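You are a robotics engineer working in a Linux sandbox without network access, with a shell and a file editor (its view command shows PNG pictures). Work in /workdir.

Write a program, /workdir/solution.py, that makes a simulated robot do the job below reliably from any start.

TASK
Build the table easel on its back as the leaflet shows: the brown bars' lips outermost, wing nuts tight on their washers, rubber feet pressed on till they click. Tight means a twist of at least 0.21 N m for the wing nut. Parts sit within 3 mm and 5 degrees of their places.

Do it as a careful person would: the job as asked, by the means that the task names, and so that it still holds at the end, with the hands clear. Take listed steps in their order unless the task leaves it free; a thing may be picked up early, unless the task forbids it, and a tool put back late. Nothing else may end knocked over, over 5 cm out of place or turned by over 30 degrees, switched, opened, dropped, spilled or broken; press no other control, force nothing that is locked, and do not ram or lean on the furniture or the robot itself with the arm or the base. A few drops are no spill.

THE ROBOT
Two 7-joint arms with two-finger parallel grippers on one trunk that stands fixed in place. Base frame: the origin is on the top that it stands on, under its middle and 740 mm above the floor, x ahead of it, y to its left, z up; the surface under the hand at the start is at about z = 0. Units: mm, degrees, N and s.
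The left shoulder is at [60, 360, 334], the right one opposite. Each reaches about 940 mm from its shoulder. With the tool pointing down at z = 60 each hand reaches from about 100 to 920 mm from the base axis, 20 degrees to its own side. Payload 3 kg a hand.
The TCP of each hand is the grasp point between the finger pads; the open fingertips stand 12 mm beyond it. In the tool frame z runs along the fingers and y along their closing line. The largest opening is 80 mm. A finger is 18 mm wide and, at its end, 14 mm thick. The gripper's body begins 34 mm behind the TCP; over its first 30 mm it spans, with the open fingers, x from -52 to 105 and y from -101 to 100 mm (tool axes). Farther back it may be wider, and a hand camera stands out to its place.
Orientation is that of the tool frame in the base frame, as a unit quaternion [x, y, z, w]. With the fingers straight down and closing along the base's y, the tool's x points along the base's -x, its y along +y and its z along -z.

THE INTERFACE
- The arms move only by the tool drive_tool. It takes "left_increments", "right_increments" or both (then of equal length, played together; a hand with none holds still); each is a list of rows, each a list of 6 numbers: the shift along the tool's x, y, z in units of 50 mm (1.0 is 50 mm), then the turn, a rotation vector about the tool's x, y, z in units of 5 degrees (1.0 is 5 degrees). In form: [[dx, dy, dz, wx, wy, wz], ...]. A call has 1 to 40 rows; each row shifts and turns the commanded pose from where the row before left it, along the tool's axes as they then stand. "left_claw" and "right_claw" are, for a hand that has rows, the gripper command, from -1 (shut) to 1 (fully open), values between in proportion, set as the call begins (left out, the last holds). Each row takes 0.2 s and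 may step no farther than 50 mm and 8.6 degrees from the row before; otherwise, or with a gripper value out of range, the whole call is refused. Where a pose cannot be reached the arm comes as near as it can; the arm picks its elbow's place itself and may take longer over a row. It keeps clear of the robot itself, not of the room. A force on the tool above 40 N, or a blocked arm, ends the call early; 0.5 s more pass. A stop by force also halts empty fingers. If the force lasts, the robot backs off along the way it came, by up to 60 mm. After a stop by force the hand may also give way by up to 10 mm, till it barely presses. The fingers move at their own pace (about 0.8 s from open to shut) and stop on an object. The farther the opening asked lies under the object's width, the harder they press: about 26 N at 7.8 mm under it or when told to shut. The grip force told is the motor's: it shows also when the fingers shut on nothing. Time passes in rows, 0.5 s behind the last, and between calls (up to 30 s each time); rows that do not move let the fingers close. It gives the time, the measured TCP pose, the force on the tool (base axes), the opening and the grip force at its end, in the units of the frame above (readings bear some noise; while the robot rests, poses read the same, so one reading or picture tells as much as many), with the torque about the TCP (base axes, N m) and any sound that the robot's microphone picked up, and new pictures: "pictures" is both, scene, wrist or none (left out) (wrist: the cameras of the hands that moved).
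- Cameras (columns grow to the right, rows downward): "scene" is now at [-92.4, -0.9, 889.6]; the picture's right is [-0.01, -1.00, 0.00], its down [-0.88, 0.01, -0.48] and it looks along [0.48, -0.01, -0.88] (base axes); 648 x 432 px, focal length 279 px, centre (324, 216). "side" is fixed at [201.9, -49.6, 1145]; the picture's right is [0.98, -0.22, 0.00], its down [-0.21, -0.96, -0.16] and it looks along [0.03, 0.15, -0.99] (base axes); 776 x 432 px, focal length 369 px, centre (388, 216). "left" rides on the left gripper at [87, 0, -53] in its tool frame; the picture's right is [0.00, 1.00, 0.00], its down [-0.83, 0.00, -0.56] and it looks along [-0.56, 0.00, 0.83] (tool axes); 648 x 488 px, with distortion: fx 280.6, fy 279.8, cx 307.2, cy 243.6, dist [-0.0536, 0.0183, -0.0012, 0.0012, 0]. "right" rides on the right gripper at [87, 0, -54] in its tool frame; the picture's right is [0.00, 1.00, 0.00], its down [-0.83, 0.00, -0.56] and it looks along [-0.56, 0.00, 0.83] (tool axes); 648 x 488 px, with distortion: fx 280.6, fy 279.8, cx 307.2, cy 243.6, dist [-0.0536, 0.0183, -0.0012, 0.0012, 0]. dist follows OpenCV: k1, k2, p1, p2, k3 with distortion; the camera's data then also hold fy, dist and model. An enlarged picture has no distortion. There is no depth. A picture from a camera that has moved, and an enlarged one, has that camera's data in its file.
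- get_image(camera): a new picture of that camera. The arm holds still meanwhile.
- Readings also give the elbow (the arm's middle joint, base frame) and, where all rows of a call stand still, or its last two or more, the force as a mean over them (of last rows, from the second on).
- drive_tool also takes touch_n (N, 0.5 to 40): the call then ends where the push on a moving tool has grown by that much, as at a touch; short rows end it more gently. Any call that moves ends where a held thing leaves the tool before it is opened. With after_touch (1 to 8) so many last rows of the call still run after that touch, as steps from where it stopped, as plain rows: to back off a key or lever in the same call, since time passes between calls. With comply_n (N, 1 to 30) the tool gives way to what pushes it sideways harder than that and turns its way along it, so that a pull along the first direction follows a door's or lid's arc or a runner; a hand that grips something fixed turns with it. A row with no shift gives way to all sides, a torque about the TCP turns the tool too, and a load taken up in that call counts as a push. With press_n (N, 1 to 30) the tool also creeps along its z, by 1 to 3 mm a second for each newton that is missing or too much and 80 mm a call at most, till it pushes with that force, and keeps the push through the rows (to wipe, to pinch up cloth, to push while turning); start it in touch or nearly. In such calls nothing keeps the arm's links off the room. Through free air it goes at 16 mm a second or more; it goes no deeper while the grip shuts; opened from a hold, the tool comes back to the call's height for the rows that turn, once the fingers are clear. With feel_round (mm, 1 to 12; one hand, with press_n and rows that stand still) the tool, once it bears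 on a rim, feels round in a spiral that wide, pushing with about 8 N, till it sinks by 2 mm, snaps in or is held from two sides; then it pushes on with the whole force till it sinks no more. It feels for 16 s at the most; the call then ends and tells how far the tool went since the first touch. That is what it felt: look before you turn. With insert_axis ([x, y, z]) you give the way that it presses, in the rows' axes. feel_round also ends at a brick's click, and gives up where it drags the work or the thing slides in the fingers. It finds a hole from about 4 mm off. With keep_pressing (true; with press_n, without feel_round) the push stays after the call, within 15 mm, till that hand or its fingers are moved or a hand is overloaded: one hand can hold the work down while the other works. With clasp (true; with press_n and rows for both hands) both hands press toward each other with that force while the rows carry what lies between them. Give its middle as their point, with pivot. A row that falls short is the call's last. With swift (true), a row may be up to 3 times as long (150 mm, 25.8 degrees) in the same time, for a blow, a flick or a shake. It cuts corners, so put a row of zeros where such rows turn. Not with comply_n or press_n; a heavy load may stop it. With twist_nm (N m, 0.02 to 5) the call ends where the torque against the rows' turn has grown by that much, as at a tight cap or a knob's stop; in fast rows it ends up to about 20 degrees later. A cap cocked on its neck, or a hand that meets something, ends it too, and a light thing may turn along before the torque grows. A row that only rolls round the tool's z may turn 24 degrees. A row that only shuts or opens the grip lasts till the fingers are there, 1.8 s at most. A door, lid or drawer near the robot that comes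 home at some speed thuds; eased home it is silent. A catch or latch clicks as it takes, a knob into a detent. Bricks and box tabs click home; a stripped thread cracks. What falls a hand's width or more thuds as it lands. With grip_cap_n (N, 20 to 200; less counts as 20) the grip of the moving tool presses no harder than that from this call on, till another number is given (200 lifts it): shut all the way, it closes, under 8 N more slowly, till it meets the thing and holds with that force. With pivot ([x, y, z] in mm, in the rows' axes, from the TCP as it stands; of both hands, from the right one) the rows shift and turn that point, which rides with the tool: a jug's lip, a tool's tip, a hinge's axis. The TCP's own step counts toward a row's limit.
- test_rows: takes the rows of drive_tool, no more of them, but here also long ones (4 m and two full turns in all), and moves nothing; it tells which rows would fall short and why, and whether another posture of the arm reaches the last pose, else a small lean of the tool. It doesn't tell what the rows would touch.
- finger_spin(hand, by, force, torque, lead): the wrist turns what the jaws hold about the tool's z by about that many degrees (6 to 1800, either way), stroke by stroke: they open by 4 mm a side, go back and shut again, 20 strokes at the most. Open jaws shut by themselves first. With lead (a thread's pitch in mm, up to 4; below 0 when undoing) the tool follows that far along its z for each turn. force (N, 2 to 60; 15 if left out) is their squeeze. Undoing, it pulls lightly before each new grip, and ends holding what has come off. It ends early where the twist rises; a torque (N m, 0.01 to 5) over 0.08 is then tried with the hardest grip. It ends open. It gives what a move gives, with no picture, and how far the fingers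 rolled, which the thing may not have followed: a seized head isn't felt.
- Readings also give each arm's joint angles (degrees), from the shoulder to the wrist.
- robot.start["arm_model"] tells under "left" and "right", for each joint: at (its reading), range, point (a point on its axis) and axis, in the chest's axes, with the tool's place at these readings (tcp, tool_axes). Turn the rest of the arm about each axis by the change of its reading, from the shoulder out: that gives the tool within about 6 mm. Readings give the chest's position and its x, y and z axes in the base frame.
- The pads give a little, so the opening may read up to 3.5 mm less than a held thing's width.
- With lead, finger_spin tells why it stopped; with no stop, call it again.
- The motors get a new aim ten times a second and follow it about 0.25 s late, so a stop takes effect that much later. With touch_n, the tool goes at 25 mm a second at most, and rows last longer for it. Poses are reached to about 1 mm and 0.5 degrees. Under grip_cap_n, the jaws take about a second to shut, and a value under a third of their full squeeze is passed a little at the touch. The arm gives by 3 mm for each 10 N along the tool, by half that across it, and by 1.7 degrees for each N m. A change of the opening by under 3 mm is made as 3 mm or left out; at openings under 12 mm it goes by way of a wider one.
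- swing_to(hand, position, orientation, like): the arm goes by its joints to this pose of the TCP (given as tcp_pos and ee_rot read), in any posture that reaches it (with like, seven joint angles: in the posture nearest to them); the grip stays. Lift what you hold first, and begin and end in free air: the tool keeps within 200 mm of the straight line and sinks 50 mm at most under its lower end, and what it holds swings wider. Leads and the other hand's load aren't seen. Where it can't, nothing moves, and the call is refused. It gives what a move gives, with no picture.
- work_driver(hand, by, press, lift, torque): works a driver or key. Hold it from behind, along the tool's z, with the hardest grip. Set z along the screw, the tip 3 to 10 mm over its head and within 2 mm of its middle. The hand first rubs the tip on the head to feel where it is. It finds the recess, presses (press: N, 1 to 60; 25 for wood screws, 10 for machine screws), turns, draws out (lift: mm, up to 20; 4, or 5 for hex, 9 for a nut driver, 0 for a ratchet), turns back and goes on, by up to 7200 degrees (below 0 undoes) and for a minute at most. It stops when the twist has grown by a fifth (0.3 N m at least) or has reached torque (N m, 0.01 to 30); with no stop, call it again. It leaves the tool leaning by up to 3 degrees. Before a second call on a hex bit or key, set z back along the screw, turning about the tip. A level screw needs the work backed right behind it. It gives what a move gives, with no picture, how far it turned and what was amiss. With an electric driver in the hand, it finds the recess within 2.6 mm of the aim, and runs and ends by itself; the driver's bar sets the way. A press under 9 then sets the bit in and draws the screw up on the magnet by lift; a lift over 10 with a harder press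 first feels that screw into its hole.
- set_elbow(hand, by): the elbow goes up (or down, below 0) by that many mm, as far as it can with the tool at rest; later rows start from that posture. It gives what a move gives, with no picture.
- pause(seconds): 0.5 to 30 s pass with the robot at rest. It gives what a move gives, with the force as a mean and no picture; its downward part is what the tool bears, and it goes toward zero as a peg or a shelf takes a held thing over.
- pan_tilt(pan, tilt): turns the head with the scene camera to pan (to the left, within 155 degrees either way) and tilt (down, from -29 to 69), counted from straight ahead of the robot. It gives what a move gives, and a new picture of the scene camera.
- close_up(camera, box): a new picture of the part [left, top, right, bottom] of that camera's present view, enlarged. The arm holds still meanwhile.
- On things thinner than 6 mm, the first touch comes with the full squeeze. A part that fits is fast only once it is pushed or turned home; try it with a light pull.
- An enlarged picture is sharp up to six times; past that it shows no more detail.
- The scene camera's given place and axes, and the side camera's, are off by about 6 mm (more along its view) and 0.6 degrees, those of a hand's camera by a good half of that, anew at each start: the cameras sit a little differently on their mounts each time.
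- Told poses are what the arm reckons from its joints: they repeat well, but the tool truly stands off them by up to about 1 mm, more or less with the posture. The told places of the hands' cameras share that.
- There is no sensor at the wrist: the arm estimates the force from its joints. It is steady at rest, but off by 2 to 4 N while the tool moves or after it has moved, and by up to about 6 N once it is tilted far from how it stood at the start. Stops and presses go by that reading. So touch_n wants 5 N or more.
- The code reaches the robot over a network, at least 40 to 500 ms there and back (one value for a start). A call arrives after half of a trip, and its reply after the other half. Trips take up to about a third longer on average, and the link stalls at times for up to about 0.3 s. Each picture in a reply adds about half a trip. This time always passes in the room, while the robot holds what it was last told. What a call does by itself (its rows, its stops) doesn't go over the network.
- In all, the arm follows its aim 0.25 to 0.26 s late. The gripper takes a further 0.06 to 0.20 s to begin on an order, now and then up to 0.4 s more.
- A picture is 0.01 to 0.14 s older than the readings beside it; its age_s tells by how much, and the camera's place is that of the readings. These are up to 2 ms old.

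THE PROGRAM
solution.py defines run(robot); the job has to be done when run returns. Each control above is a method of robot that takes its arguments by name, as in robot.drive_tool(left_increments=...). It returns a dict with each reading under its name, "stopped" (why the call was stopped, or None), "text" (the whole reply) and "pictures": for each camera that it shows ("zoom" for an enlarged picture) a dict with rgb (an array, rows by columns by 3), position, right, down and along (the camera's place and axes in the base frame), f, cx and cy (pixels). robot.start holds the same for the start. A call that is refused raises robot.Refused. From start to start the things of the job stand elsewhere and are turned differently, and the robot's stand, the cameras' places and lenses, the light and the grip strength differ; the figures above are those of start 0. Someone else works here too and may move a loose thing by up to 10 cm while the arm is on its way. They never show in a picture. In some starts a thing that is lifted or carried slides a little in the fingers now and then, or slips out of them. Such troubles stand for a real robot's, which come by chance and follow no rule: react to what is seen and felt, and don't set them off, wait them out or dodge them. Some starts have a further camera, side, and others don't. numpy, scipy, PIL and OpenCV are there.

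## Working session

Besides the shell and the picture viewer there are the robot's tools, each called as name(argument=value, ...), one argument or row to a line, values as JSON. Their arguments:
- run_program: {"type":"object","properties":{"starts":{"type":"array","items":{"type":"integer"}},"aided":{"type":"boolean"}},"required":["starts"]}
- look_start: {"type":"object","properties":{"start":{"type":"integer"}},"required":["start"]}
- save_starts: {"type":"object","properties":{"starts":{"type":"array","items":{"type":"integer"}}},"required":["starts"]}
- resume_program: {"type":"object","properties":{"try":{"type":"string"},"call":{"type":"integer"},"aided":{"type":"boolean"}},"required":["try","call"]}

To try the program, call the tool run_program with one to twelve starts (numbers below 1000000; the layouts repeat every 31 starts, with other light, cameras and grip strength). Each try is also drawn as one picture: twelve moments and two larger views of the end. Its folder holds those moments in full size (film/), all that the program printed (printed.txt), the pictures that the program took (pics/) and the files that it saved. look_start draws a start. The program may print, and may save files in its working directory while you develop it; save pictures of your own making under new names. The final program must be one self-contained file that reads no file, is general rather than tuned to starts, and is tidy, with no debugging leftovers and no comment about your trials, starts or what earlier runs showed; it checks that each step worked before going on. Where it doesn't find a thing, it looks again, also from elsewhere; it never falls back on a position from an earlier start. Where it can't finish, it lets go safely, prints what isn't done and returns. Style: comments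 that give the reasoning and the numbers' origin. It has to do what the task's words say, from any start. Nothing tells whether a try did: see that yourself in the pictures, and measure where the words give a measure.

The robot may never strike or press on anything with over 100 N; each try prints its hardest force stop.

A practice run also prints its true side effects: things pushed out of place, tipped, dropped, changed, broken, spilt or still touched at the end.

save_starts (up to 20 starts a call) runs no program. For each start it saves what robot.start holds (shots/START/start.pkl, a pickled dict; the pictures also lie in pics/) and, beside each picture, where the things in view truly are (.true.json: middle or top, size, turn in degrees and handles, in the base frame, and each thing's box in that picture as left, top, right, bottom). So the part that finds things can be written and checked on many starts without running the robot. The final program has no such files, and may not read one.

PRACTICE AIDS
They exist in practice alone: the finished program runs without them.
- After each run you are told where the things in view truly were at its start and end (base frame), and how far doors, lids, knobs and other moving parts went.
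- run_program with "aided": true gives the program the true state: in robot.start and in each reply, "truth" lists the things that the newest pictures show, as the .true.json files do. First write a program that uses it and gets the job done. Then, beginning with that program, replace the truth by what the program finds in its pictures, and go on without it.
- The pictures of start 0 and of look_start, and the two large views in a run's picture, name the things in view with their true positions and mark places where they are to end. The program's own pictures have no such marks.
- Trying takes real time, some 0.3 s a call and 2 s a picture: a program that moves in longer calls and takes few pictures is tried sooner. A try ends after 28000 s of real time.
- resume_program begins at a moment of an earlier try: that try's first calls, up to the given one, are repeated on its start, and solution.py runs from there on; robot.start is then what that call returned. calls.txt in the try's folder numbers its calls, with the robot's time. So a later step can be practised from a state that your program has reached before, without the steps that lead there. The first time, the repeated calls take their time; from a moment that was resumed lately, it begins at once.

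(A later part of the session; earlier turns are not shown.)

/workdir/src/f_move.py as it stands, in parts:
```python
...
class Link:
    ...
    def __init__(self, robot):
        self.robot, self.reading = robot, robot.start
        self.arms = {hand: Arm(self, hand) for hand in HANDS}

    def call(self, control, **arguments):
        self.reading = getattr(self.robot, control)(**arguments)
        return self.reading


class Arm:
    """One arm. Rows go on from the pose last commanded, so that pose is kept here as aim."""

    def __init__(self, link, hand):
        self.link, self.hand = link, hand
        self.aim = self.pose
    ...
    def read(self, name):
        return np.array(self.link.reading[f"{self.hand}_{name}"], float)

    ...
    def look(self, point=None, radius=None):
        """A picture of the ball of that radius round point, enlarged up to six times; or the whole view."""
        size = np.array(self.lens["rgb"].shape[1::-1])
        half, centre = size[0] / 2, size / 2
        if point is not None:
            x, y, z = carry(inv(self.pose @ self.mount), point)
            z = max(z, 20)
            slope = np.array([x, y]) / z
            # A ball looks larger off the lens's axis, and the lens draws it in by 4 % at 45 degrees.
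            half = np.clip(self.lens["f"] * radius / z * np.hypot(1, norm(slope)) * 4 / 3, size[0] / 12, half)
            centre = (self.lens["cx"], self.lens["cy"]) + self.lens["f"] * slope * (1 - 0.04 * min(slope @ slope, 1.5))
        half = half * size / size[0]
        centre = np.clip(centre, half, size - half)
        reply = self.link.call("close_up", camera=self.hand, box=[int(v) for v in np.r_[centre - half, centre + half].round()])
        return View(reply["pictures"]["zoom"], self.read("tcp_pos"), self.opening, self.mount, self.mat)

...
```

```bash
cd /workdir && cat src/g_bench.py ex/log.py ex/sv.py build.py dbg.py lay.py
```

```text
# ---------------------------------------------------------------- what lies where

# Each hand surveys from 400 mm up, over the leaflets, at these y. Tilted by 27 degrees, its camera
# sees the table from the robot's plinths to the wall.
STATIONS = {"left": (560, 330, 100), "right": (-130, -360, -590, -800)}
SURE = 0.6          # a sighting with this score is believed


def station(y, x=380):
    return down((x, y, 400), 180, 27)


def chart(views, known):
    """The lasting obstacles, and the mask of the table, from where the mat is seen or not seen."""
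    cell = 4
    grid = np.dstack([*np.indices(MAP_SIZE // cell), np.zeros(MAP_SIZE // cell)]) * cell + (*MAP_CORNER + cell / 2, 0)
    mat = np.zeros(grid.shape[:2], np.uint8)
    for view in views:
        pixels = view.project(grid)
        green = cv2.erode(view.inked("mat") * (1 - view.paint(view.hand, 4)), disc(1))
        mat |= (sample(green, pixels) > 0.5) & view.inside(pixels)
    labels, _ = ndimage.label(cv2.morphologyEx(mat, cv2.MORPH_OPEN, disc(4)))
    wide = np.isin(labels, 1 + np.flatnonzero(np.bincount(labels.ravel())[1:] > 1500))
    table = stencil(mat.shape, [np.argwhere(wide)])
    far, left = grid[table > 0].max(0)[:2]
    tall = [np.array([(-1, 0, 0, far - 15)]), np.array([(0, -1, 0, left)])]     # the walls, with their switches

    def cells(solids):
        return [(corners[:, :2] - MAP_CORNER) / cell - 0.5 for corners in solids]

    # A leaflet is a rectangle without mat that has mat before it and beside it.
    covered, size = 1 - mat, np.array([120, 150])
    origin = shift(*MAP_CORNER + (35 * cell, 75 * cell))
    for _ in range(3):
        found = []
        for yaw in range(-30, 31, 2):
            T = origin @ turn("z", yaw)
            inside = stencil(size, cells([carry(T, TENT)]))
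            beside = stencil(size, cells([carry(T, block(-14, 90, -224, 224, 0, 0))])) > inside
            score, at = slide(np.pad(covered, ((0, 0), (0, 75)), constant_values=1), inside, beside)
            found.append((score, shift(*at * cell) @ T))
        score, T = max(found, key=lambda find: find[0])
        note("tent", round(score, 2), T[:2, 3], heading(T[:, 0]))  #DBG
        if score < 0.68:
            break
        tall.append(ConvexHull(carry(T, TENT)).equations)
        covered[stencil(mat.shape, cells([carry(T, TENT)]), 3) > 0] = 0
    # Whatever else hides the mat is taken to be about as high as it is wide.
    clutter = covered & cv2.erode(table, disc(2)) & ~stencil(mat.shape, cells(known), 4)
    heights = np.zeros(mat.shape, np.uint8)
    for radius, height in ((0, 22), (4, 60), (7, 150), (23, 255)):
        heights[cv2.dilate(cv2.erode(clutter, disc(radius)), disc(1.4 * radius + 1)) > 0] = height
    return Space(heights.repeat(cell, 0).repeat(cell, 1), tall), table.repeat(cell, 0).repeat(cell, 1)


class Part:
    def __init__(self, kind, T):
        self.kind, self.shape, self.T = kind, SHAPES[kind], T

    @property
    def middle(self):
        return carry(self.T, self.shape.middle)

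    @property
    def solids(self):
        if self.kind == "board":
            return self.shape.at(self.T) + [carry(self.T, block(x - 5, x + 5, y - 13, y + 13, 0, z)) for x, y, z in PERCHES]
        return self.shape.at(self.T)


class Bench:
    """What is known of the table: the lasting obstacles, the loose parts and what is built on the frame."""

    def __init__(self, link):
        self.arms = link.arms
        self.parts = []
        self.built = {}             # step: Part, with its pose in the frame's axes
        self.table, self.board_way = None, np.zeros(2)
        # Till the first survey, anything ahead may be as tall as a leaflet.
        self.room = Space().plus([np.array(block(350, 850, -1100, 1100, 0, 255))])

    def of_kind(self, kind):
        return [part for part in self.parts if part.kind == kind]

    @property
    def riders(self):
        """The solids on the frame, in its axes, with the shafts of its studs."""
        return [solid for part in self.built.values() for solid in part.solids]

    def solids(self, without=()):
        return [solid for part in self.parts if part not in without
                for solid in part.solids + [carry(part.T, rider) for rider in self.riders if part.kind == "frame"]]

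    def space(self, *without):
        return self.room.plus(self.solids(without))

    def support(self, view, point, kind):
        """Where a small part that shows at this point rests: on its perch, on the board or on the mat."""
        def at(level):
            return view.ground(view.project(point), level + SHAPES[kind].middle[2]) - (0, 0, SHAPES[kind].middle[2])

        for board in self.of_kind("board") * (kind not in WOOD):
            if kind == "washer" and norm(carry(board.T, PERCHES) - at(PERCH_TOP)).min() < 10:
                return at(PERCH_TOP)
            if (abs(carry(inv(board.T), at(BOARD_TOP))[:2]) < (100, 70)).all():
                return at(BOARD_TOP)
        return at(0)

    def admit(self, view, seen):
        """Enter a sighting, unless it is only a second one of a known part."""
        part = Part(seen.kind, seen.T)
        if part.kind == "board":
            # The board's outline is the same end for end; the washers show on which side the perches are.
            def washers(T):
                spots = carry(T, PERCHES[:, None] + [(6, 0, 1.6), (-6, 0, 1.6)])
                return sample(view.inked("steel"), view.project(spots)).sum() + 0.3 * T[:2, 0] @ self.board_way
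            part.T = max((part.T, part.T @ turn("z", 180)), key=washers)
            self.board_way = part.T[:2, 0]
        if all(norm(other.middle - part.middle) > 10 or other.shape.colour != part.shape.colour for other in self.parts):
            self.parts.append(part)

    def scan(self, arm, within=260):
        """Take in the whole view, and look closely at each unknown blob within that far to the side."""
        view, tried = arm.look(), []
        if arm.mat is None:
            arm.mat = view.mat = mat_colour(view.rgb)
            if arm.mat is None:
                return None
        for _ in range(40):
            for ink, blob in clues(view, self.solids(self.of_kind("board"))):
                outline = view.ground(np.argwhere(blob)[:, ::-1], 10)
                centre, radius = cv2.minEnclosingCircle(outline[:, :2].astype(np.float32))
                kinds = [kind for kind in RESTS if SHAPES[kind].colour == ink
                         and 0.5 * SHAPES[kind].radius < radius < (2.2 if kind in WOOD else 1.9) * SHAPES[kind].radius
                         and not (kind in ("frame", "board") and self.of_kind(kind))]
                if kinds and abs(centre[1] - view.T[1, 3]) < within and all(norm(np.subtract(centre, c)) > 3 for c in tried):
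                    break
            else:
                break
            tried.append(centre)
            point = self.support(view, (*centre, 10), kinds[0])
            close = arm.look(point + (0, 0, 8), radius + 15)
            reach = 8 + radius / 2
            tag(close, "clue", ink=ink, kinds=kinds, point=point, reach=reach)  #DBG
            seen = identify(close, kinds, point, reach, self.riders)
            note("clue", ink, point, round(radius), seen.kind, round(seen.score, 2))  #DBG
            if seen.score > SURE:
                self.admit(close, seen)
        return view

    def survey(self):
        """Look over the whole table afresh."""
        space, views = self.space(), []
        self.parts = []
        for arm in self.arms.values():
            arm.go(at_least(arm.aim, 400))
        for hand, arm in self.arms.items():
            for y in STATIONS[hand]:
                arm.travel(space, space.plan(hand, [station(y)]))
                if arm.mount is MOUNT:
                    arm.calibrate()
                view = self.scan(arm)
                if view is not None:
                    views.append(view)
                    tag(view, "station")  #DBG
                    ahead = view.project([(x, y - 130, 0) for x in range(200, 500, 20)])
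                    if hand == "right" and sample(view.inked("mat"), ahead[None]).max() < 0.5:
                        break       # the table ends before the next station
        self.room, self.table = chart(views, self.solids())

import pickle,time,traceback
np.set_printoptions(precision=2,suppress=True,linewidth=200)
LOG=open('log.txt','w'); VIEWS=[]; STATE=dict(n=0,t=0,truth=[],level=1)
def note(*a,level=1):
    if level<=STATE['level']: print('%d %.0f'%(STATE['n'],STATE['t']),*a,file=LOG,flush=True)
def tag(view,name,**k):
    VIEWS.append(dict(name=name,n=view.n,tool=view.tool,T=view.T,opening=view.opening,mat=view.mat,f=view.f,centre=view.centre,**k))
_init=View.__init__
def _new(self,*a): _init(self,*a); self.n=STATE['n']
View.__init__=_new
class Spy:
    def __init__(s,r): s.r=r; s.start=r.start; s.Refused=r.Refused; s.f=open('spy.txt','w'); STATE['truth']+=r.start.get('truth',[])
    def __getattr__(s,name):
        def f(**k):
            short={a:('%dx'%len(b) if 'increments' in a else np.round(b,2).tolist() if isinstance(b,(list,float)) else b) for a,b in k.items()}
            try: r=getattr(s.r,name)(**k)
            except s.r.Refused as e:
                STATE['n']+=1; print(STATE['n'],name,short,'REFUSED',e,file=s.f,flush=True); raise
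            STATE['n']+=1; STATE['t']=r.get('t',STATE['t']); STATE['truth']+=r.get('truth',[])
            h=[h for h in HANDS if any(h in str(x) for x in list(k)+[k.get('hand'),k.get('camera')])]
            extra=[l for l in r['text'].split('\n') if not l.startswith(('left_','right_','t:','chest','head pan'))]
            print(STATE['n'],'%.1f'%STATE['t'],name,short,*['| %s p%s F%s M%s o%s q%s'%(x[0],r.get(x+'_tcp_pos'),r.get(x+'_force'),r.get(x+'_wrist_torque'),r.get(x+'_opening'),np.round(r.get(x+'_joint angles',[])).astype(int).tolist()) for x in h],' / '.join(extra)[:400] if name!='close_up' else '',file=s.f,flush=True)
            return r
        return f
_run=globals().get('run')
def run(robot):
    t=time.process_time()
    try: (globals().get('main') or _run)(Spy(robot))
    except Exception: note(traceback.format_exc())
    note('END cpu %.0f'%(time.process_time()-t))
    pickle.dump(dict(views=VIEWS,truth=STATE['truth'],extra=STATE.get('extra')),open('views.pkl','wb')); print('\n'*3000)

def main(robot):
    link=Link(robot); b=Bench(link); b.survey()
    STATE['extra']=dict(parts=[(p.kind,p.T) for p in b.parts],heights=b.room.heights[::4,::4],tall=b.room.tall)
    for p in b.parts: note(p.kind,p.middle,round(heading(p.T[:,0])),round(lean(p.T)))
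    arm=link.arms['right']
    for i in range(3):
        arm.go(shift(20,-30,0)@arm.aim); note('aim',untwist(inv(arm.aim)@arm.pose))
        for j in range(3): link.call('pause',seconds=.5); note('   ',untwist(inv(arm.aim)@arm.pose))
import sys,glob
parts=[f for f in sorted(glob.glob('src/*.py'))]
extra=[a for a in sys.argv[1:] if not a.startswith('-')]
text=''.join(open(f).read() for f in parts+extra)
if not extra: text=''.join(l for l in text.splitlines(True) if not l.rstrip().endswith('#DBG'))
open('solution.py','w').write(text)
import pickle,glob,json,os,time
exec(''.join(open(f).read() for f in sorted(glob.glob('src/*.py'))))
np.set_printoptions(precision=2,suppress=True,linewidth=200)
def overlay(view,items,k=1,reach=1.0):
    im=cv2.resize(view.rgb.astype(np.uint8)[...,::-1].copy(),None,fx=k,fy=k,interpolation=cv2.INTER_CUBIC)
    for shape,T in items:
        P,found,n,sc,w=find_edges(view,shape,T,reach)
        for p,f,ww in zip(view.project(carry(T,P)),found,w):
            cv2.circle(im,tuple(((p+.5)*k*8-4).astype(int)),8,(0,0,255) if ww>.3 else (255,0,255),-1,cv2.LINE_AA,3)
    return im
def grid(ims,cols,out='pics/a.png',w=None):
    if w: ims=[cv2.resize(i,(w,w*3//4),interpolation=cv2.INTER_AREA) for i in ims]
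    ims=list(ims)
    while len(ims)%cols: ims.append(ims[0]*0)
    cv2.imwrite(out,np.vstack([np.hstack(ims[i:i+cols]) for i in range(0,len(ims),cols)]))


LEVEL=1
def note(*a,level=1):
    if level<=LEVEL: print(*a)
def tag(*a,**k): pass
def view_of(d,folder):
    v=View.__new__(View); v.rgb=cv2.imread('%s/pics/%03d_zoom.png'%(folder,d['n']))[...,::-1].astype(np.float32); v.size=np.array(v.rgb.shape[1::-1])
    for k in ('tool','T','opening','mat','f','centre'): setattr(v,k,d[k])
    v.hand=[carry(v.tool,s) for s in hand_solids(v.opening)]; v.inked=lru_cache(None)(lambda name: v.ink(cv2.GaussianBlur(v.rgb,(0,0),0.8),name)); v.d=d
    return v
def load(run,s):
    folder='runs/%03d_start%d'%(run,s); c=pickle.load(open(folder+'/views.pkl','rb')); c['folder']=folder; return c
def old_views(s):
    c=pickle.load(open(f'runs/023_start{s}/cap.pkl','rb')); FX=pickle.load(open('seat023.pkl','rb')); out=[]
    for d in c['survey']:
        T=d['told']; pic=dict(rgb=d['rgb'],f=d['f'][0],cx=d['centre'][0]+.5,cy=d['centre'][1]+.5,right=T[:3,0],down=T[:3,1],along=T[:3,2])
        v=View(pic,d['tool'][:3,3],d['opening'],MOUNT@FX[s,d['hand']],None); v.who=d['hand']; out.append(v)
    for v in out: v.mat=mat_colour([u for u in out if u.who==v.who][-1].rgb)
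    return out
import pickle,json,glob,numpy as np,cv2
def truth(i):
    out=[]
    for f in glob.glob(f'shots/{i}/pics/*.true.json'):
        for t in json.load(open(f))['things']:
            if 'yaw' not in t: print('NOYAW',i,t); continue
            if not any(o['name']==t['name'] and o['centre']==t['centre'] for o in out): out.append(t)
    return out
if __name__=='__main__':
    ims=[]
    for i in range(31):
        s=pickle.load(open(f'shots/{i}/start.pkl','rb'))
        T=truth(i)
        print(i,list(s['pictures']),'head' if 'head pan, tilt' in s else '',np.round(s['left_tcp_pos']),np.round(s['right_tcp_pos']))
        print('    ',' | '.join(f"{t['name'].split()[-1]} {t['centre'][0]:.0f},{t['centre'][1]:.0f},{t['centre'][2]:.0f} y{t['yaw']:.0f}"+(f" t{t['tilt']}" if t['tilt'] and 'leg' not in t['name'] else '') for t in sorted(T,key=lambda t:t['name'])))
        im=np.full((330,480,3),255,np.uint8)
        P=lambda x,y:(int(240-y*0.27),int(270-x*0.33*0.82))
        for t in T:
            sx,sy,sz=t['size']
            if t['name']=='easel leg': sx,sy=266,18
            a=np.radians(t['yaw']);c=np.array(t['centre'][:2])
            R=np.array([[np.cos(a),-np.sin(a)],[np.sin(a),np.cos(a)]])
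            pts=np.array([P(*(c+R@np.array([u*sx/2,v*sy/2]))) for u,v in((1,1),(1,-1),(-1,-1),(-1,1))])
            col={'frame':(0,0,255),'leg':(0,150,200),'mast':(0,150,0),'nut':(0,200,200),'foot':(0,0,0),'board':(255,0,0),'leaflet':(150,150,150)}.get(t['name'].split()[-1],(30,60,120))
            cv2.polylines(im,[pts],True,col,1)
            cv2.line(im,P(*c),P(*(c+R@np.array([sx/2,0]))),col,1)
        for y in(360,-360): cv2.circle(im,P(60,y),22,(100,100,100),1)
        cv2.circle(im,P(0,0),12,(0,0,0),1)
        cv2.putText(im,str(i),(10,30),0,1,(255,0,0),2)
        ims.append(im[50:310])
        cv2.putText(ims[-1],str(i),(10,30),0,1,(255,0,0),2)
    ims.append(ims[0]*0)
    cv2.imwrite('pics/lay.png',np.vstack([np.hstack(ims[i:i+4]) for i in range(0,32,4)]))
```

```bash
cd /workdir && python - <<'E'
import re
p='src/f_move.py'; s=open(p).read()
s=s.replace('''    def call(self, control, **arguments):
        self.reading = getattr(self.robot, control)(**arguments)
        return self.reading
''','''    def call(self, control, **arguments):
        self.reading = getattr(self.robot, control)(**arguments)
        self.still = control == "pause"
        return self.reading

    def settle(self):
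        """An arm creeps on by about 1 mm after its move's reply; wait that out before measuring."""
        if not self.still:
            self.call("pause", seconds=0.6)
''')
s=s.replace('''        self.robot, self.reading = robot, robot.start
''','''        self.robot, self.reading, self.still = robot, robot.start, True
''')
s=s.replace('''        size = np.array(self.lens["rgb"].shape[1::-1])
''','''        self.link.settle()
        size = np.array(self.lens["rgb"].shape[1::-1])
''')
s=s.replace('''reply = self.link.call("close_up", camera''','''reply = self.link.robot.close_up(camera''')
open(p,'w').write(s)
E
python build.py ex/sv.py ex/log.py && echo ok
```

```text
ok
```

run_program(
  starts=[5],
)

```text
start 5: the program ran to its end; ended at 78 s after 69 calls; force stops 0; side effects: none; picture: runs/025_start5/film.png
truly, at the start (base frame, mm): easel back frame middle [255.0, 61.0, 25.0], turned -93.0 degrees; easel leg middle [269.0, 224.0, 6.0], turned -11.0 degrees; easel leg middle [308.0, 405.0, 6.0], turned 20.0 degrees; easel mast middle [341.0, 513.0, 6.0], turned 178.0 degrees; canvas ledge middle [534.0, -322.0, 16.0], turned -82.0 degrees; top clamp bar middle [185.0, -425.0, 12.0], turned -23.0 degrees; easel washer middle [264.0, -134.0, 18.0], turned 92.0 degrees; easel washer middle [265.0, -186.0, 18.0], turned 92.0 degrees; easel washer middle [267.0, -238.0, 18.0], turned 92.0 degrees; easel washer middle [268.0, -290.0, 18.0], turned 92.0 degrees; wing nut middle [422.0, -108.0, 9.0], turned 137.0 degrees; wing nut middle [103.0, -185.0, 9.0], turned 70.0 degrees; wing nut middle [455.0, -311.0, 9.0], turned 18.0 degrees; wing nut middle [47.0, -73.0, 9.0], turned -53.0 degrees; rubber foot middle [363.0, -91.0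, 8.0], turned -171.0 degrees; rubber foot middle [371.0, -153.0, 19.0], turned 23.0 degrees
truly, at the end (base frame, mm): easel back frame middle [255.0, 61.0, 25.0], turned -93.0 degrees; easel leg middle [269.0, 224.0, 6.0], turned -11.0 degrees; easel leg middle [308.0, 405.0, 6.0], turned 20.0 degrees; easel mast middle [341.0, 513.0, 6.0], turned 178.0 degrees; canvas ledge middle [534.0, -322.0, 16.0], turned -82.0 degrees; top clamp bar middle [185.0, -425.0, 12.0], turned -23.0 degrees; easel washer middle [264.0, -134.0, 18.0], turned 92.0 degrees; easel washer middle [265.0, -186.0, 18.0], turned 92.0 degrees; easel washer middle [267.0, -238.0, 18.0], turned 92.0 degrees; easel washer middle [268.0, -290.0, 18.0], turned 92.0 degrees; wing nut middle [422.0, -108.0, 9.0], turned 137.0 degrees; wing nut middle [103.0, -185.0, 9.0], turned 70.0 degrees; wing nut middle [455.0, -311.0, 9.0], turned 18.0 degrees; wing nut middle [47.0, -73.0, 9.0], turned -53.0 degrees; rubber foot middle [363.0, -91.0, 8.0], turned -171.0 degrees; rubber foot middle [371.0, -153.0, 19.0], turned 23.0 degrees
```

```bash
cd /workdir && cat runs/025_start5/log.txt; cut -c1-250 runs/025_start5/spy.txt | head -30; ls runs/025_start5/pics | head -50 | tr '\n' ' '
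```

```text
9 14 calibrate left [-0.06 -1.4  -1.38  0.05 -0.21 -0.25] 0.90625
11 14 clue warm [341.62 511.04   0.  ] 142 mast 0.87
12 14 clue warm [307.3  410.65   0.  ] 135 leg 0.92
13 14 clue warm [238.23 618.38   0.  ] 15 nut 0.34
14 14 clue black [303.49 559.06   0.  ] 12 foot 0.71
15 14 clue steel [299.03 625.1   -0.  ] 14 None 0
16 14 clue steel [231.12 564.92  -0.  ] 8 None 0
17 14 clue steel [250.59 569.39  -0.  ] 7 None 0
18 14 clue steel [317.34 563.56  -0.  ] 6 None 0
22 24 clue warm [256.76  80.75   0.  ] 124 frame 0.85
23 24 clue warm [268.74 225.13   0.  ] 134 leg 0.89
24 24 clue steel [317.38 568.1   -0.  ] 6 None 0
28 31 clue warm [ 42.31 -75.1    0.  ] 15 nut 0.9
29 31 clue steel [ 259.98 -142.88   -0.  ] 10 None 0
30 31 clue warm [ 421.58 -111.04    0.  ] 15 nut 0.81
31 31 clue black [362.32 -92.43   0.  ] 10 foot 0.94
32 31 clue black [ 371.45 -158.39    0.  ] 10 foot 0.94
33 31 clue steel [-9.7  42.49  0.  ] 8 None 0
41 48 calibrate right [ 0.98  0.28 -0.95  0.07  0.09 -0.03] 0.9453125
43 48 clue board [ 316.47 -210.88    0.  ] 119 board 0.94
44 48 clue warm [ 537.57 -346.92    0.  ] 72 ledge 0.85
45 48 clue steel [ 265.79 -133.61   17.  ] 11 washer 0.75
46 48 clue warm [ 102.85 -186.2     0.  ] 15 nut 0.92
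47 48 clue steel [ 267.35 -185.62   17.  ] 10 washer 0.8
48 48 clue steel [ 270.15 -289.7    17.  ] 10 washer 0.8
49 48 clue steel [ 268.86 -237.99   17.  ] 10 washer 0.82
50 48 clue warm [ 459.14 -314.      0.  ] 16 nut 0.91
54 58 clue warm [ 189.67 -425.1     0.  ] 55 bar 0.94
57 62 tent 0.98 [482.  52.] -2.0
57 62 tent 0.84 [430. 880.] 0.0
57 62 tent 0.61 [210. 820.] 0.0
57 62 mast [340.57 511.54   6.  ] 178 0
57 62 leg [306.77 404.23   6.  ] 17 0
57 62 foot [298.87 558.23   8.57] 178 87
57 62 frame [253.82  60.53  25.  ] -94 0
57 62 leg [267.95 223.92   6.  ] -14 0
57 62 nut [ 45.37 -73.16   8.85] 128 0
57 62 nut [ 420.26 -109.26    8.85] -43 0
57 62 foot [361.39 -91.44   8.57] 88 87
57 62 foot [ 370.52 -158.27   10.  ] 0 0
57 62 board [ 315.84 -210.57    4.5 ] -88 0
57 62 ledge [ 536.19 -323.62   16.  ] 99 0
57 62 washer [ 265.51 -134.27   18.57] 0 0
57 62 nut [ 105.01 -185.45    8.85] -110 0
57 62 washer [ 266.92 -186.21   18.57] 0 0
57 62 washer [ 269.86 -289.76   18.57] 0 0
57 62 washer [ 268.41 -238.07   18.57] 0 0
57 62 nut [ 456.72 -311.72    8.85] 18 0
57 62 bar [ 187.37 -425.51   12.  ] -23 0
58 64 aim [-0.18  0.2   0.36 -0.11  0.07 -0.03]
59 66     [-0.41  0.1   0.35  0.   -0.04 -0.  ]
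60 67     [-0.41  0.1   0.35  0.   -0.04 -0.  ]
61 68     [-0.41  0.1   0.35  0.   -0.04 -0.  ]
62 69 aim [-0.27 -0.4   0.53  0.   -0.04 -0.  ]
63 70     [-0.09 -0.2   0.63  0.   -0.04 -0.  ]
64 72     [-0.23 -0.2   0.67  0.   -0.04 -0.  ]
65 73     [-0.23 -0.2   0.67  0.   -0.04 -0.  ]
66 74 aim [-0.46 -0.4   1.34 -0.11 -0.04 -0.03]
67 76     [-0.28 -0.2   1.21  0.   -0.04 -0.  ]
68 77     [-0.28 -0.2   1.21  0.   -0.04 -0.  ]
69 78     [-0.28 -0.2   1.21  0.   -0.04 -0.  ]
69 78 END cpu 8
1 1.7 drive_tool {'left_increments': '5x'} | l p[546.8, 116.3, 400.1] F[0.1, 0.2, -1.3] M[-0.05, 0.05, -0.08] o80.0 q[71, -4, -43, 112, -3, 71, 29] left joints allow a turn about the tool's z of: [270.0, -90.0]
2 3.5 drive_tool {'right_increments': '5x'} | r p[502.0, -286.0, 400.1] F[-0.4, -0.9, -0.2] M[0.03, -0.08, -0.08] o80.0 q[5, -20, 4, 130, 1, 70, 8] right joints allow a turn about the tool's z of: [120.0, -270.0]
3 7.2 swing_to {'hand': 'left', 'position': [380.0, 560.0, 400.0], 'orientation': [0.0, 0.97, 0.0, -0.23], 'like': [-23.68, -16.58, -1.65, 124.47, -11.68, 96.75, -24.0]} | l p[380.4, 559.9, 399.9] F[-0.5, -0.8, -0.4] M[-0.03, -0.27, -0.13] o80.0 q[-2
4 8.8 drive_tool {'left_claw': 1.0, 'left_increments': '4x'} | l p[380.4, 559.9, 400.0] F[-0.4, -0.9, -0.4] M[-0.03, -0.27, -0.14] o80.0 q[-23, -17, -2, 125, -12, 97, -24] left joints allow a turn about the tool's z of: [190.0, -150.0]
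5 10.2 pause {'seconds': 0.6} 
6 10.2 close_up {'camera': 'left', 'box': [115, 198, 500, 488]} | l pNone FNone MNone oNone q[] 
7 12.8 drive_tool {'left_claw': -0.4, 'left_increments': '4x'} | l p[380.4, 559.9, 400.0] F[-0.5, -0.9, -0.4] M[-0.03, -0.27, -0.13] o24.4 q[-23, -17, -2, 125, -12, 97, -24] left joints allow a turn about the tool's z of: [190.0, -150.0]
8 14.2 pause {'seconds': 0.6} 
9 14.2 close_up {'camera': 'left', 'box': [115, 198, 500, 488]} | l pNone FNone MNone oNone q[] 
10 14.2 close_up {'camera': 'left', 'box': [0, 0, 648, 488]} | l pNone FNone MNone oNone q[] 
11 14.2 close_up {'camera': 'left', 'box': [156, 124, 404, 310]} | l pNone FNone MNone oNone q[] 
12 14.2 close_up {'camera': 'left', 'box': [95, 102, 346, 291]} | l pNone FNone MNone oNone q[] 
13 14.2 close_up {'camera': 'left', 'box': [290, 114, 398, 196]} | l pNone FNone MNone oNone q[] 
14 14.2 close_up {'camera': 'left', 'box': [254, 154, 362, 235]} | l pNone FNone MNone oNone q[] 
15 14.2 close_up {'camera': 'left', 'box': [293, 151, 401, 233]} | l pNone FNone MNone oNone q[] 
16 14.2 close_up {'camera': 'left', 'box': [258, 110, 366, 191]} | l pNone FNone MNone oNone q[] 
17 14.2 close_up {'camera': 'left', 'box': [260, 122, 368, 203]} | l pNone FNone MNone oNone q[] 
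18 14.2 close_up {'camera': 'left', 'box': [257, 162, 365, 244]} | l pNone FNone MNone oNone q[] 
19 22.9 drive_tool {'left_increments': '7x'} | l p[379.4, 328.8, 399.5] F[0.2, -0.6, -0.6] M[-0.02, -0.08, -0.22] o24.4 q[-11, -25, 13, 131, 5, 100, -1] left joints allow a turn about the tool's z of: [220.0, -190.0]
20 24.2 pause {'seconds': 0.6} 
21 24.2 close_up {'camera': 'left', 'box': [0, 0, 648, 488]} | l pNone FNone MNone oNone q[] 
22 24.2 close_up {'camera': 'left', 'box': [32, 70, 290, 265]} | l pNone FNone MNone oNone q[] 
23 24.2 close_up {'camera': 'left', 'box': [121, 80, 371, 268]} | l pNone FNone MNone oNone q[] 
24 24.2 close_up {'camera': 'left', 'box': [394, 163, 502, 245]} | l pNone FNone MNone oNone q[] 
25 29.4 drive_tool {'left_increments': '7x'} | l p[380.9, 100.2, 400.9] F[-0.6, 0.2, -2.4] M[-0.26, 0.01, -0.08] o24.4 q[-1, -13, 30, 119, 18, 97, 25] left joints allow a turn about the tool's z of: [240.0, -150.0]
26 30.8 pause {'seconds': 0.6} 
27 30.8 close_up {'camera': 'left', 'box': [0, 0, 648, 488]} | l pNone FNone MNone oNone q[] 
28 30.8 close_up {'camera': 'left', 'box': [148, 0, 256, 81]} | l pNone FNone MNone oNone q[] 
29 30.8 close_up {'camera': 'left', 'box': [112, 130, 220, 211]} | l pNone FNone MNone oNone q[] 
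30 30.8 close_up {'camera': 'left', 'box': [134, 224, 242, 305]} | l pNone FNone MNone oNone q[] 
000_left.json 000_left.png 000_right.json 000_right.png 000_scene.json 000_scene.png 000_side.json 000_side.png 007_zoom.json 007_zoom.png 011_zoom.json 011_zoom.png 012_zoom.json 012_zoom.png 013_zoom.json 013_zoom.png 014_zoom.json 014_zoom.png 015_zoom.json 015_zoom.png 016_zoom.json 016_zoom.png 018_zoom.json 018_zoom.png 019_zoom.json 019_zoom.png 020_zoom.json 020_zoom.png 021_zoom.json 021_zoom.png 025_zoom.json 025_zoom.png 026_zoom.json 026_zoom.png 027_zoom.json 027_zoom.png 028_zoom.json 028_zoom.png 032_zoom.json 032_zoom.png 033_zoom.json 033_zoom.png 034_zoom.json 034_zoom.png 035_zoom.json 035_zoom.png 036_zoom.json 036_zoom.png 037_zoom.json 037_zoom.png 
```

```bash
cd /workdir && cat runs/025_start5/pics/013_zoom.json; head -20 runs/025_start5/calls.txt | cut -c1-150; df -h . | tail -1; du -sh runs
```

```text
{"position": [327.4, 559.2, 486.1], "right": [0.001, 1.0, -0.0012], "down": [0.9918, -0.0009, 0.1282], "along": [0.1282, -0.0014, -0.9918], "f": 718.0, "cx": 396.6, "cy": 313.5, "age_s": 0.044}1 1.7 s drive_tool
2 3.5 s drive_tool
3 7.2 s swing_to
4 8.8 s drive_tool
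5 10.2 s pause
6 10.5 s close_up
7 12.8 s drive_tool
8 14.2 s pause
9 14.5 s close_up
10 15.0 s close_up
11 15.5 s close_up
12 16.5 s close_up
13 17.5 s close_up
14 18.2 s close_up
15 18.8 s close_up
16 19.3 s close_up
17 19.9 s close_up
18 20.4 s close_up
19 22.9 s drive_tool
20 24.2 s pause
/dev/vda        252G  2.4G   79G   3% /
830M	runs
```

run_program(
  starts=[38,39,42,46,59,52],
)

```text
start 38: the program ran to its end; ended at 82 s after 66 calls; force stops 0; side effects: none; picture: runs/026_start38/film.png
truly, at the start (base frame, mm): easel back frame middle [295.0, 179.0, 25.0], turned -18.0 degrees; easel leg middle [292.0, 369.0, 6.0], turned -18.0 degrees; easel leg middle [338.0, 466.0, 6.0], turned 7.0 degrees; easel mast middle [227.0, 525.0, 6.0], turned -177.0 degrees; canvas ledge middle [420.0, -82.0, 16.0], turned -88.0 degrees; top clamp bar middle [437.0, -304.0, 12.0], turned -64.0 degrees; easel washer middle [242.0, -92.0, 18.0], turned 90.0 degrees; easel washer middle [242.0, -144.0, 18.0], turned 90.0 degrees; easel washer middle [242.0, -196.0, 18.0], turned 90.0 degrees; easel washer middle [242.0, -248.0, 18.0], turned 90.0 degrees; wing nut middle [378.0, -184.0, 5.0], turned -110.0 degrees; wing nut middle [113.0, -91.0, 9.0], turned -161.0 degrees; wing nut middle [166.0, -204.0, 9.0], turned -27.0 degrees; wing nut middle [105.0, 16.0, 9.0], turned -21.0 degrees; rubber foot middle [197.0, 18.0, 10.0], turned -98.0 degrees; rubber foot middle [485.0, -102.0, 10.0], turned 144.0 degrees
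truly, at the end (base frame, mm): easel back frame middle [295.0, 179.0, 25.0], turned -18.0 degrees; easel leg middle [292.0, 369.0, 6.0], turned -18.0 degrees; easel leg middle [338.0, 466.0, 6.0], turned 7.0 degrees; easel mast middle [227.0, 525.0, 6.0], turned -177.0 degrees; canvas ledge middle [420.0, -82.0, 16.0], turned -88.0 degrees; top clamp bar middle [437.0, -304.0, 12.0], turned -64.0 degrees; easel washer middle [242.0, -92.0, 18.0], turned 90.0 degrees; easel washer middle [242.0, -144.0, 18.0], turned 90.0 degrees; easel washer middle [242.0, -196.0, 18.0], turned 90.0 degrees; easel washer middle [242.0, -248.0, 18.0], turned 90.0 degrees; wing nut middle [378.0, -184.0, 5.0], turned -110.0 degrees; wing nut middle [113.0, -91.0, 9.0], turned -161.0 degrees; wing nut middle [166.0, -204.0, 9.0], turned -27.0 degrees; wing nut middle [105.0, 16.0, 9.0], turned -21.0 degrees; rubber foot middle [197.0, 18.0, 10.0], turned -98.0 degrees; rubber foot middle [485.0, -102.0, 10.0], turned 144.0 degrees

start 39: the program ran to its end; ended at 76 s after 63 calls; force stops 0; side effects: none; picture: runs/026_start39/film.png
truly, at the start (base frame, mm): easel back frame middle [222.0, 148.0, 25.0], turned 58.0 degrees; easel leg middle [400.0, 371.0, 6.0], turned 4.0 degrees; easel leg middle [386.0, 423.0, 6.0], turned 0.0 degrees; easel mast middle [428.0, 505.0, 6.0], turned 163.0 degrees; canvas ledge middle [416.0, -204.0, 16.0], turned -88.0 degrees; top clamp bar middle [476.0, -240.0, 12.0], turned -98.0 degrees; rubber foot middle [664.0, -189.0, 10.0], turned 43.0 degrees; rubber foot middle [531.0, -170.0, 10.0], turned 47.0 degrees; easel leaflet middle [583.0, 93.0, 133.0], turned -90.0 degrees; light switch rocker middle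 [736.0, -586.0, 403.0], turned to 7.0 degrees (shut -7.0, open 7.0); second light switch rocker middle [736.0, -613.0, 403.0], turned to 7.0 degrees (shut -7.0, open 7.0)
truly, at the end (base frame, mm): easel back frame middle [222.0, 148.0, 25.0], turned 58.0 degrees; easel leg middle [400.0, 371.0, 6.0], turned 4.0 degrees; easel leg middle [386.0, 423.0, 6.0], turned 0.0 degrees; easel mast middle [428.0, 505.0, 6.0], turned 163.0 degrees; canvas ledge middle [416.0, -204.0, 16.0], turned -88.0 degrees; top clamp bar middle [476.0, -240.0, 12.0], turned -98.0 degrees; easel washer middle [226.0, -203.0, 18.0], turned 101.0 degrees; easel washer middle [236.0, -254.0, 18.0], turned 101.0 degrees; easel washer middle [246.0, -305.0, 18.0], turned 101.0 degrees; easel washer middle [256.0, -356.0, 18.0], turned 101.0 degrees; wing nut middle [356.0, -112.0, 9.0], turned 73.0 degrees; wing nut middle [446.0, -380.0, 9.0], turned 84.0 degrees; wing nut middle [295.0, -380.0, 11.0], turned 118.0 degrees; wing nut middle [231.0, -91.0, 9.0], turned 66.0 degrees; rubber foot middle [664.0, -189.0, 10.0], turned 43.0 degrees; rubber foot middle [531.0, -170.0, 10.0], turned 47.0 degrees
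truly, parts that move: light switch rocker turns from -7 (shut) to 7 (open) degrees: 7 at the start, 7 to 7 on the way, 7 at the end; second light switch rocker turns from -7 (shut) to 7 (open) degrees: 7 at the start, 7 to 7 on the way, 7 at the end

start 42: the program ran to its end; ended at 84 s after 83 calls; force stops 0; side effects: none; picture: runs/026_start42/film.png
truly, at the start (base frame, mm): easel back frame middle [293.0, -427.0, 25.0], turned -20.0 degrees; easel leg middle [442.0, -206.0, 6.0], turned 5.0 degrees; easel leg middle [345.0, -153.0, 6.0], turned 5.0 degrees; easel mast middle [464.0, -33.0, 6.0], turned 152.0 degrees; canvas ledge middle [416.0, -793.0, 16.0], turned -97.0 degrees; top clamp bar middle [549.0, -790.0, 12.0], turned -115.0 degrees; easel washer middle [228.0, -709.0, 18.0], turned 92.0 degrees; easel washer middle [230.0, -761.0, 18.0], turned 92.0 degrees; easel washer middle [232.0, -813.0, 18.0], turned 92.0 degrees; easel washer middle [235.0, -865.0, 18.0], turned 92.0 degrees; wing nut middle [372.0, -619.0, 9.0], turned 84.0 degrees; wing nut middle [81.0, -574.0, 9.0], turned 123.0 degrees; wing nut middle [327.0, -903.0, 5.0], turned 174.0 degrees; wing nut middle [185.0, -973.0, 9.0], turned 156.0 degrees; rubber foot middle [132.0, -662.0, 10.0], turned -69.0 degrees; rubber foot middle [162.0, -813.0, 10.0], turned -4.0 degrees
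truly, at the end (base frame, mm): easel back frame middle [293.0, -427.0, 25.0], turned -20.0 degrees; easel leg middle [442.0, -206.0, 6.0], turned 5.0 degrees; easel leg middle [345.0, -153.0, 6.0], turned 5.0 degrees; easel mast middle [464.0, -33.0, 6.0], turned 152.0 degrees; canvas ledge middle [416.0, -793.0, 16.0], turned -97.0 degrees; top clamp bar middle [549.0, -790.0, 12.0], turned -115.0 degrees; easel washer middle [228.0, -709.0, 18.0], turned 92.0 degrees; easel washer middle [230.0, -761.0, 18.0], turned 92.0 degrees; easel washer middle [232.0, -813.0, 18.0], turned 92.0 degrees; easel washer middle [235.0, -865.0, 18.0], turned 92.0 degrees; wing nut middle [372.0, -619.0, 9.0], turned 84.0 degrees; wing nut middle [81.0, -574.0, 9.0], turned 123.0 degrees; wing nut middle [327.0, -903.0, 5.0], turned 174.0 degrees; wing nut middle [185.0, -973.0, 9.0], turned 156.0 degrees; rubber foot middle [132.0, -662.0, 10.0], turned -69.0 degrees; rubber foot middle [162.0, -813.0, 10.0], turned -4.0 degrees

start 46: the program ran to its end; ended at 75 s after 65 calls; force stops 0; side effects: none; picture: runs/026_start46/film.png
truly, at the start (base frame, mm): easel back frame middle [232.0, 92.0, 25.0], turned -92.0 degrees; easel leg middle [286.0, 378.0, 6.0], turned -6.0 degrees; easel leg middle [410.0, 472.0, 6.0], turned -3.0 degrees; easel mast middle [275.0, 590.0, 6.0], turned 176.0 degrees; canvas ledge middle [410.0, -160.0, 16.0], turned -88.0 degrees; top clamp bar middle [472.0, -178.0, 12.0], turned 97.0 degrees; easel washer middle [242.0, -92.0, 18.0], turned 90.0 degrees; easel washer middle [242.0, -144.0, 18.0], turned 90.0 degrees; easel washer middle [242.0, -196.0, 18.0], turned 90.0 degrees; easel washer middle [242.0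, -248.0, 18.0], turned 90.0 degrees; wing nut middle [358.0, 125.0, 9.0], turned 41.0 degrees; wing nut middle [127.0, -150.0, 9.0], turned -167.0 degrees; wing nut middle [87.0, -44.0, 9.0], turned -15.0 degrees; wing nut middle [29.0, -239.0, 9.0], turned 39.0 degrees; rubber foot middle [283.0, -312.0, 10.0], turned -87.0 degrees; rubber foot middle [363.0, -54.0, 8.0], turned 162.0 degrees
truly, at the end (base frame, mm): easel back frame middle [232.0, 92.0, 25.0], turned -92.0 degrees; easel leg middle [286.0, 378.0, 6.0], turned -6.0 degrees; easel leg middle [410.0, 472.0, 6.0], turned -3.0 degrees; easel mast middle [275.0, 590.0, 6.0], turned 176.0 degrees; canvas ledge middle [410.0, -160.0, 16.0], turned -88.0 degrees; top clamp bar middle [472.0, -178.0, 12.0], turned 97.0 degrees; easel washer middle [242.0, -92.0, 18.0], turned 90.0 degrees; easel washer middle [242.0, -144.0, 18.0], turned 90.0 degrees; easel washer middle [242.0, -196.0, 18.0], turned 90.0 degrees; easel washer middle [242.0, -248.0, 18.0], turned 90.0 degrees; wing nut middle [358.0, 125.0, 9.0], turned 41.0 degrees; wing nut middle [127.0, -150.0, 9.0], turned -167.0 degrees; wing nut middle [87.0, -44.0, 9.0], turned -15.0 degrees; wing nut middle [29.0, -239.0, 9.0], turned 39.0 degrees; rubber foot middle [283.0, -312.0, 10.0], turned -87.0 degrees; rubber foot middle [363.0, -54.0, 8.0], turned 162.0 degrees

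start 59: the program ran to its end; ended at 96 s after 66 calls; force stops 0; side effects: none; picture: runs/026_start59/film.png
truly, at the start (base frame, mm): easel back frame middle [230.0, 108.0, 25.0], turned 79.0 degrees; easel leg middle [311.0, 302.0, 6.0], turned -1.0 degrees; easel leg middle [349.0, 354.0, 6.0], turned -1.0 degrees; easel mast middle [335.0, 474.0, 6.0], turned 165.0 degrees; canvas ledge middle [450.0, -265.0, 16.0], turned -82.0 degrees; top clamp bar middle [411.0, 9.0, 12.0], turned -80.0 degrees; easel washer middle [242.0, -192.0, 18.0], turned 90.0 degrees; easel washer middle [242.0, -244.0, 18.0], turned 90.0 degrees; easel washer middle [242.0, -296.0, 18.0], turned 90.0 degrees; easel washer middle [242.0, -348.0, 18.0], turned 90.0 degrees; wing nut middle [110.0, -218.0, 9.0], turned 107.0 degrees; wing nut middle [131.0, -141.0, 9.0], turned 138.0 degrees; wing nut middle [370.0, -180.0, 11.0], turned -19.0 degrees; wing nut middle [451.0, -403.0, 9.0], turned 80.0 degrees; rubber foot middle [272.0, -128.0, 10.0], turned 121.0 degrees; rubber foot middle [376.0, -229.0, 8.0], turned 97.0 degrees
truly, at the end (base frame, mm): easel back frame middle [230.0, 108.0, 25.0], turned 79.0 degrees; easel leg middle [311.0, 302.0, 6.0], turned -1.0 degrees; easel leg middle [349.0, 354.0, 6.0], turned -1.0 degrees; easel mast middle [335.0, 474.0, 6.0], turned 165.0 degrees; canvas ledge middle [450.0, -265.0, 16.0], turned -82.0 degrees; top clamp bar middle [411.0, 9.0, 12.0], turned -80.0 degrees; easel washer middle [242.0, -192.0, 18.0], turned 90.0 degrees; easel washer middle [242.0, -244.0, 18.0], turned 90.0 degrees; easel washer middle [242.0, -296.0, 18.0], turned 90.0 degrees; easel washer middle [242.0,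 -348.0, 18.0], turned 90.0 degrees; wing nut middle [110.0, -218.0, 9.0], turned 107.0 degrees; wing nut middle [131.0, -141.0, 9.0], turned 138.0 degrees; wing nut middle [370.0, -180.0, 11.0], turned -19.0 degrees; wing nut middle [451.0, -403.0, 9.0], turned 80.0 degrees; rubber foot middle [272.0, -128.0, 10.0], turned 121.0 degrees; rubber foot middle [376.0, -229.0, 8.0], turned 97.0 degrees

start 52: the program ran to its end; ended at 115 s after 86 calls; force stops 0; side effects: none; picture: runs/026_start52/film.png
truly, at the start (base frame, mm): easel back frame middle [265.0, -162.0, 25.0], turned -5.0 degrees; easel leg middle [338.0, 17.0, 6.0], turned 0.0 degrees; easel leg middle [344.0, 82.0, 6.0], turned -1.0 degrees; easel mast middle [360.0, 157.0, 6.0], turned -170.0 degrees; canvas ledge middle [73.0, -518.0, 16.0], turned 108.0 degrees; top clamp bar middle [426.0, -736.0, 12.0], turned -9.0 degrees; easel washer middle [264.0, -500.0, 18.0], turned 93.0 degrees; easel washer middle [267.0, -552.0, 18.0], turned 93.0 degrees; easel washer middle [270.0, -604.0, 18.0], turned 93.0 degrees; easel washer middle [272.0, -656.0, 18.0], turned 93.0 degrees; wing nut middle [405.0, -211.0, 9.0], turned -2.0 degrees; wing nut middle [518.0, -516.0, 9.0], turned -125.0 degrees; wing nut middle [366.0, -380.0, 9.0], turned 142.0 degrees; wing nut middle [246.0, -291.0, 9.0], turned 24.0 degrees; rubber foot middle [360.0, -295.0, 10.0], turned 18.0 degrees; rubber foot middle [382.0, -656.0, 19.0], turned -146.0 degrees
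truly, at the end (base frame, mm): easel back frame middle [265.0, -162.0, 25.0], turned -5.0 degrees; easel leg middle [338.0, 17.0, 6.0], turned 0.0 degrees; easel leg middle [344.0, 82.0, 6.0], turned -1.0 degrees; easel mast middle [360.0, 157.0, 6.0], turned -170.0 degrees; canvas ledge middle [73.0, -518.0, 16.0], turned 108.0 degrees; top clamp bar middle [426.0, -736.0, 12.0], turned -9.0 degrees; easel washer middle [264.0, -500.0, 18.0], turned 93.0 degrees; easel washer middle [267.0, -552.0, 18.0], turned 93.0 degrees; easel washer middle [270.0, -604.0, 18.0], turned 93.0 degrees; easel washer middle [272.0, -656.0, 18.0], turned 93.0 degrees; wing nut middle [405.0, -211.0, 9.0], turned -2.0 degrees; wing nut middle [518.0, -516.0, 9.0], turned -125.0 degrees; wing nut middle [366.0, -380.0, 9.0], turned 142.0 degrees; wing nut middle [246.0, -291.0, 9.0], turned 24.0 degrees; rubber foot middle [360.0, -295.0, 10.0], turned 18.0 degrees; rubber foot middle [382.0, -656.0, 19.0], turned -146.0 degrees
```

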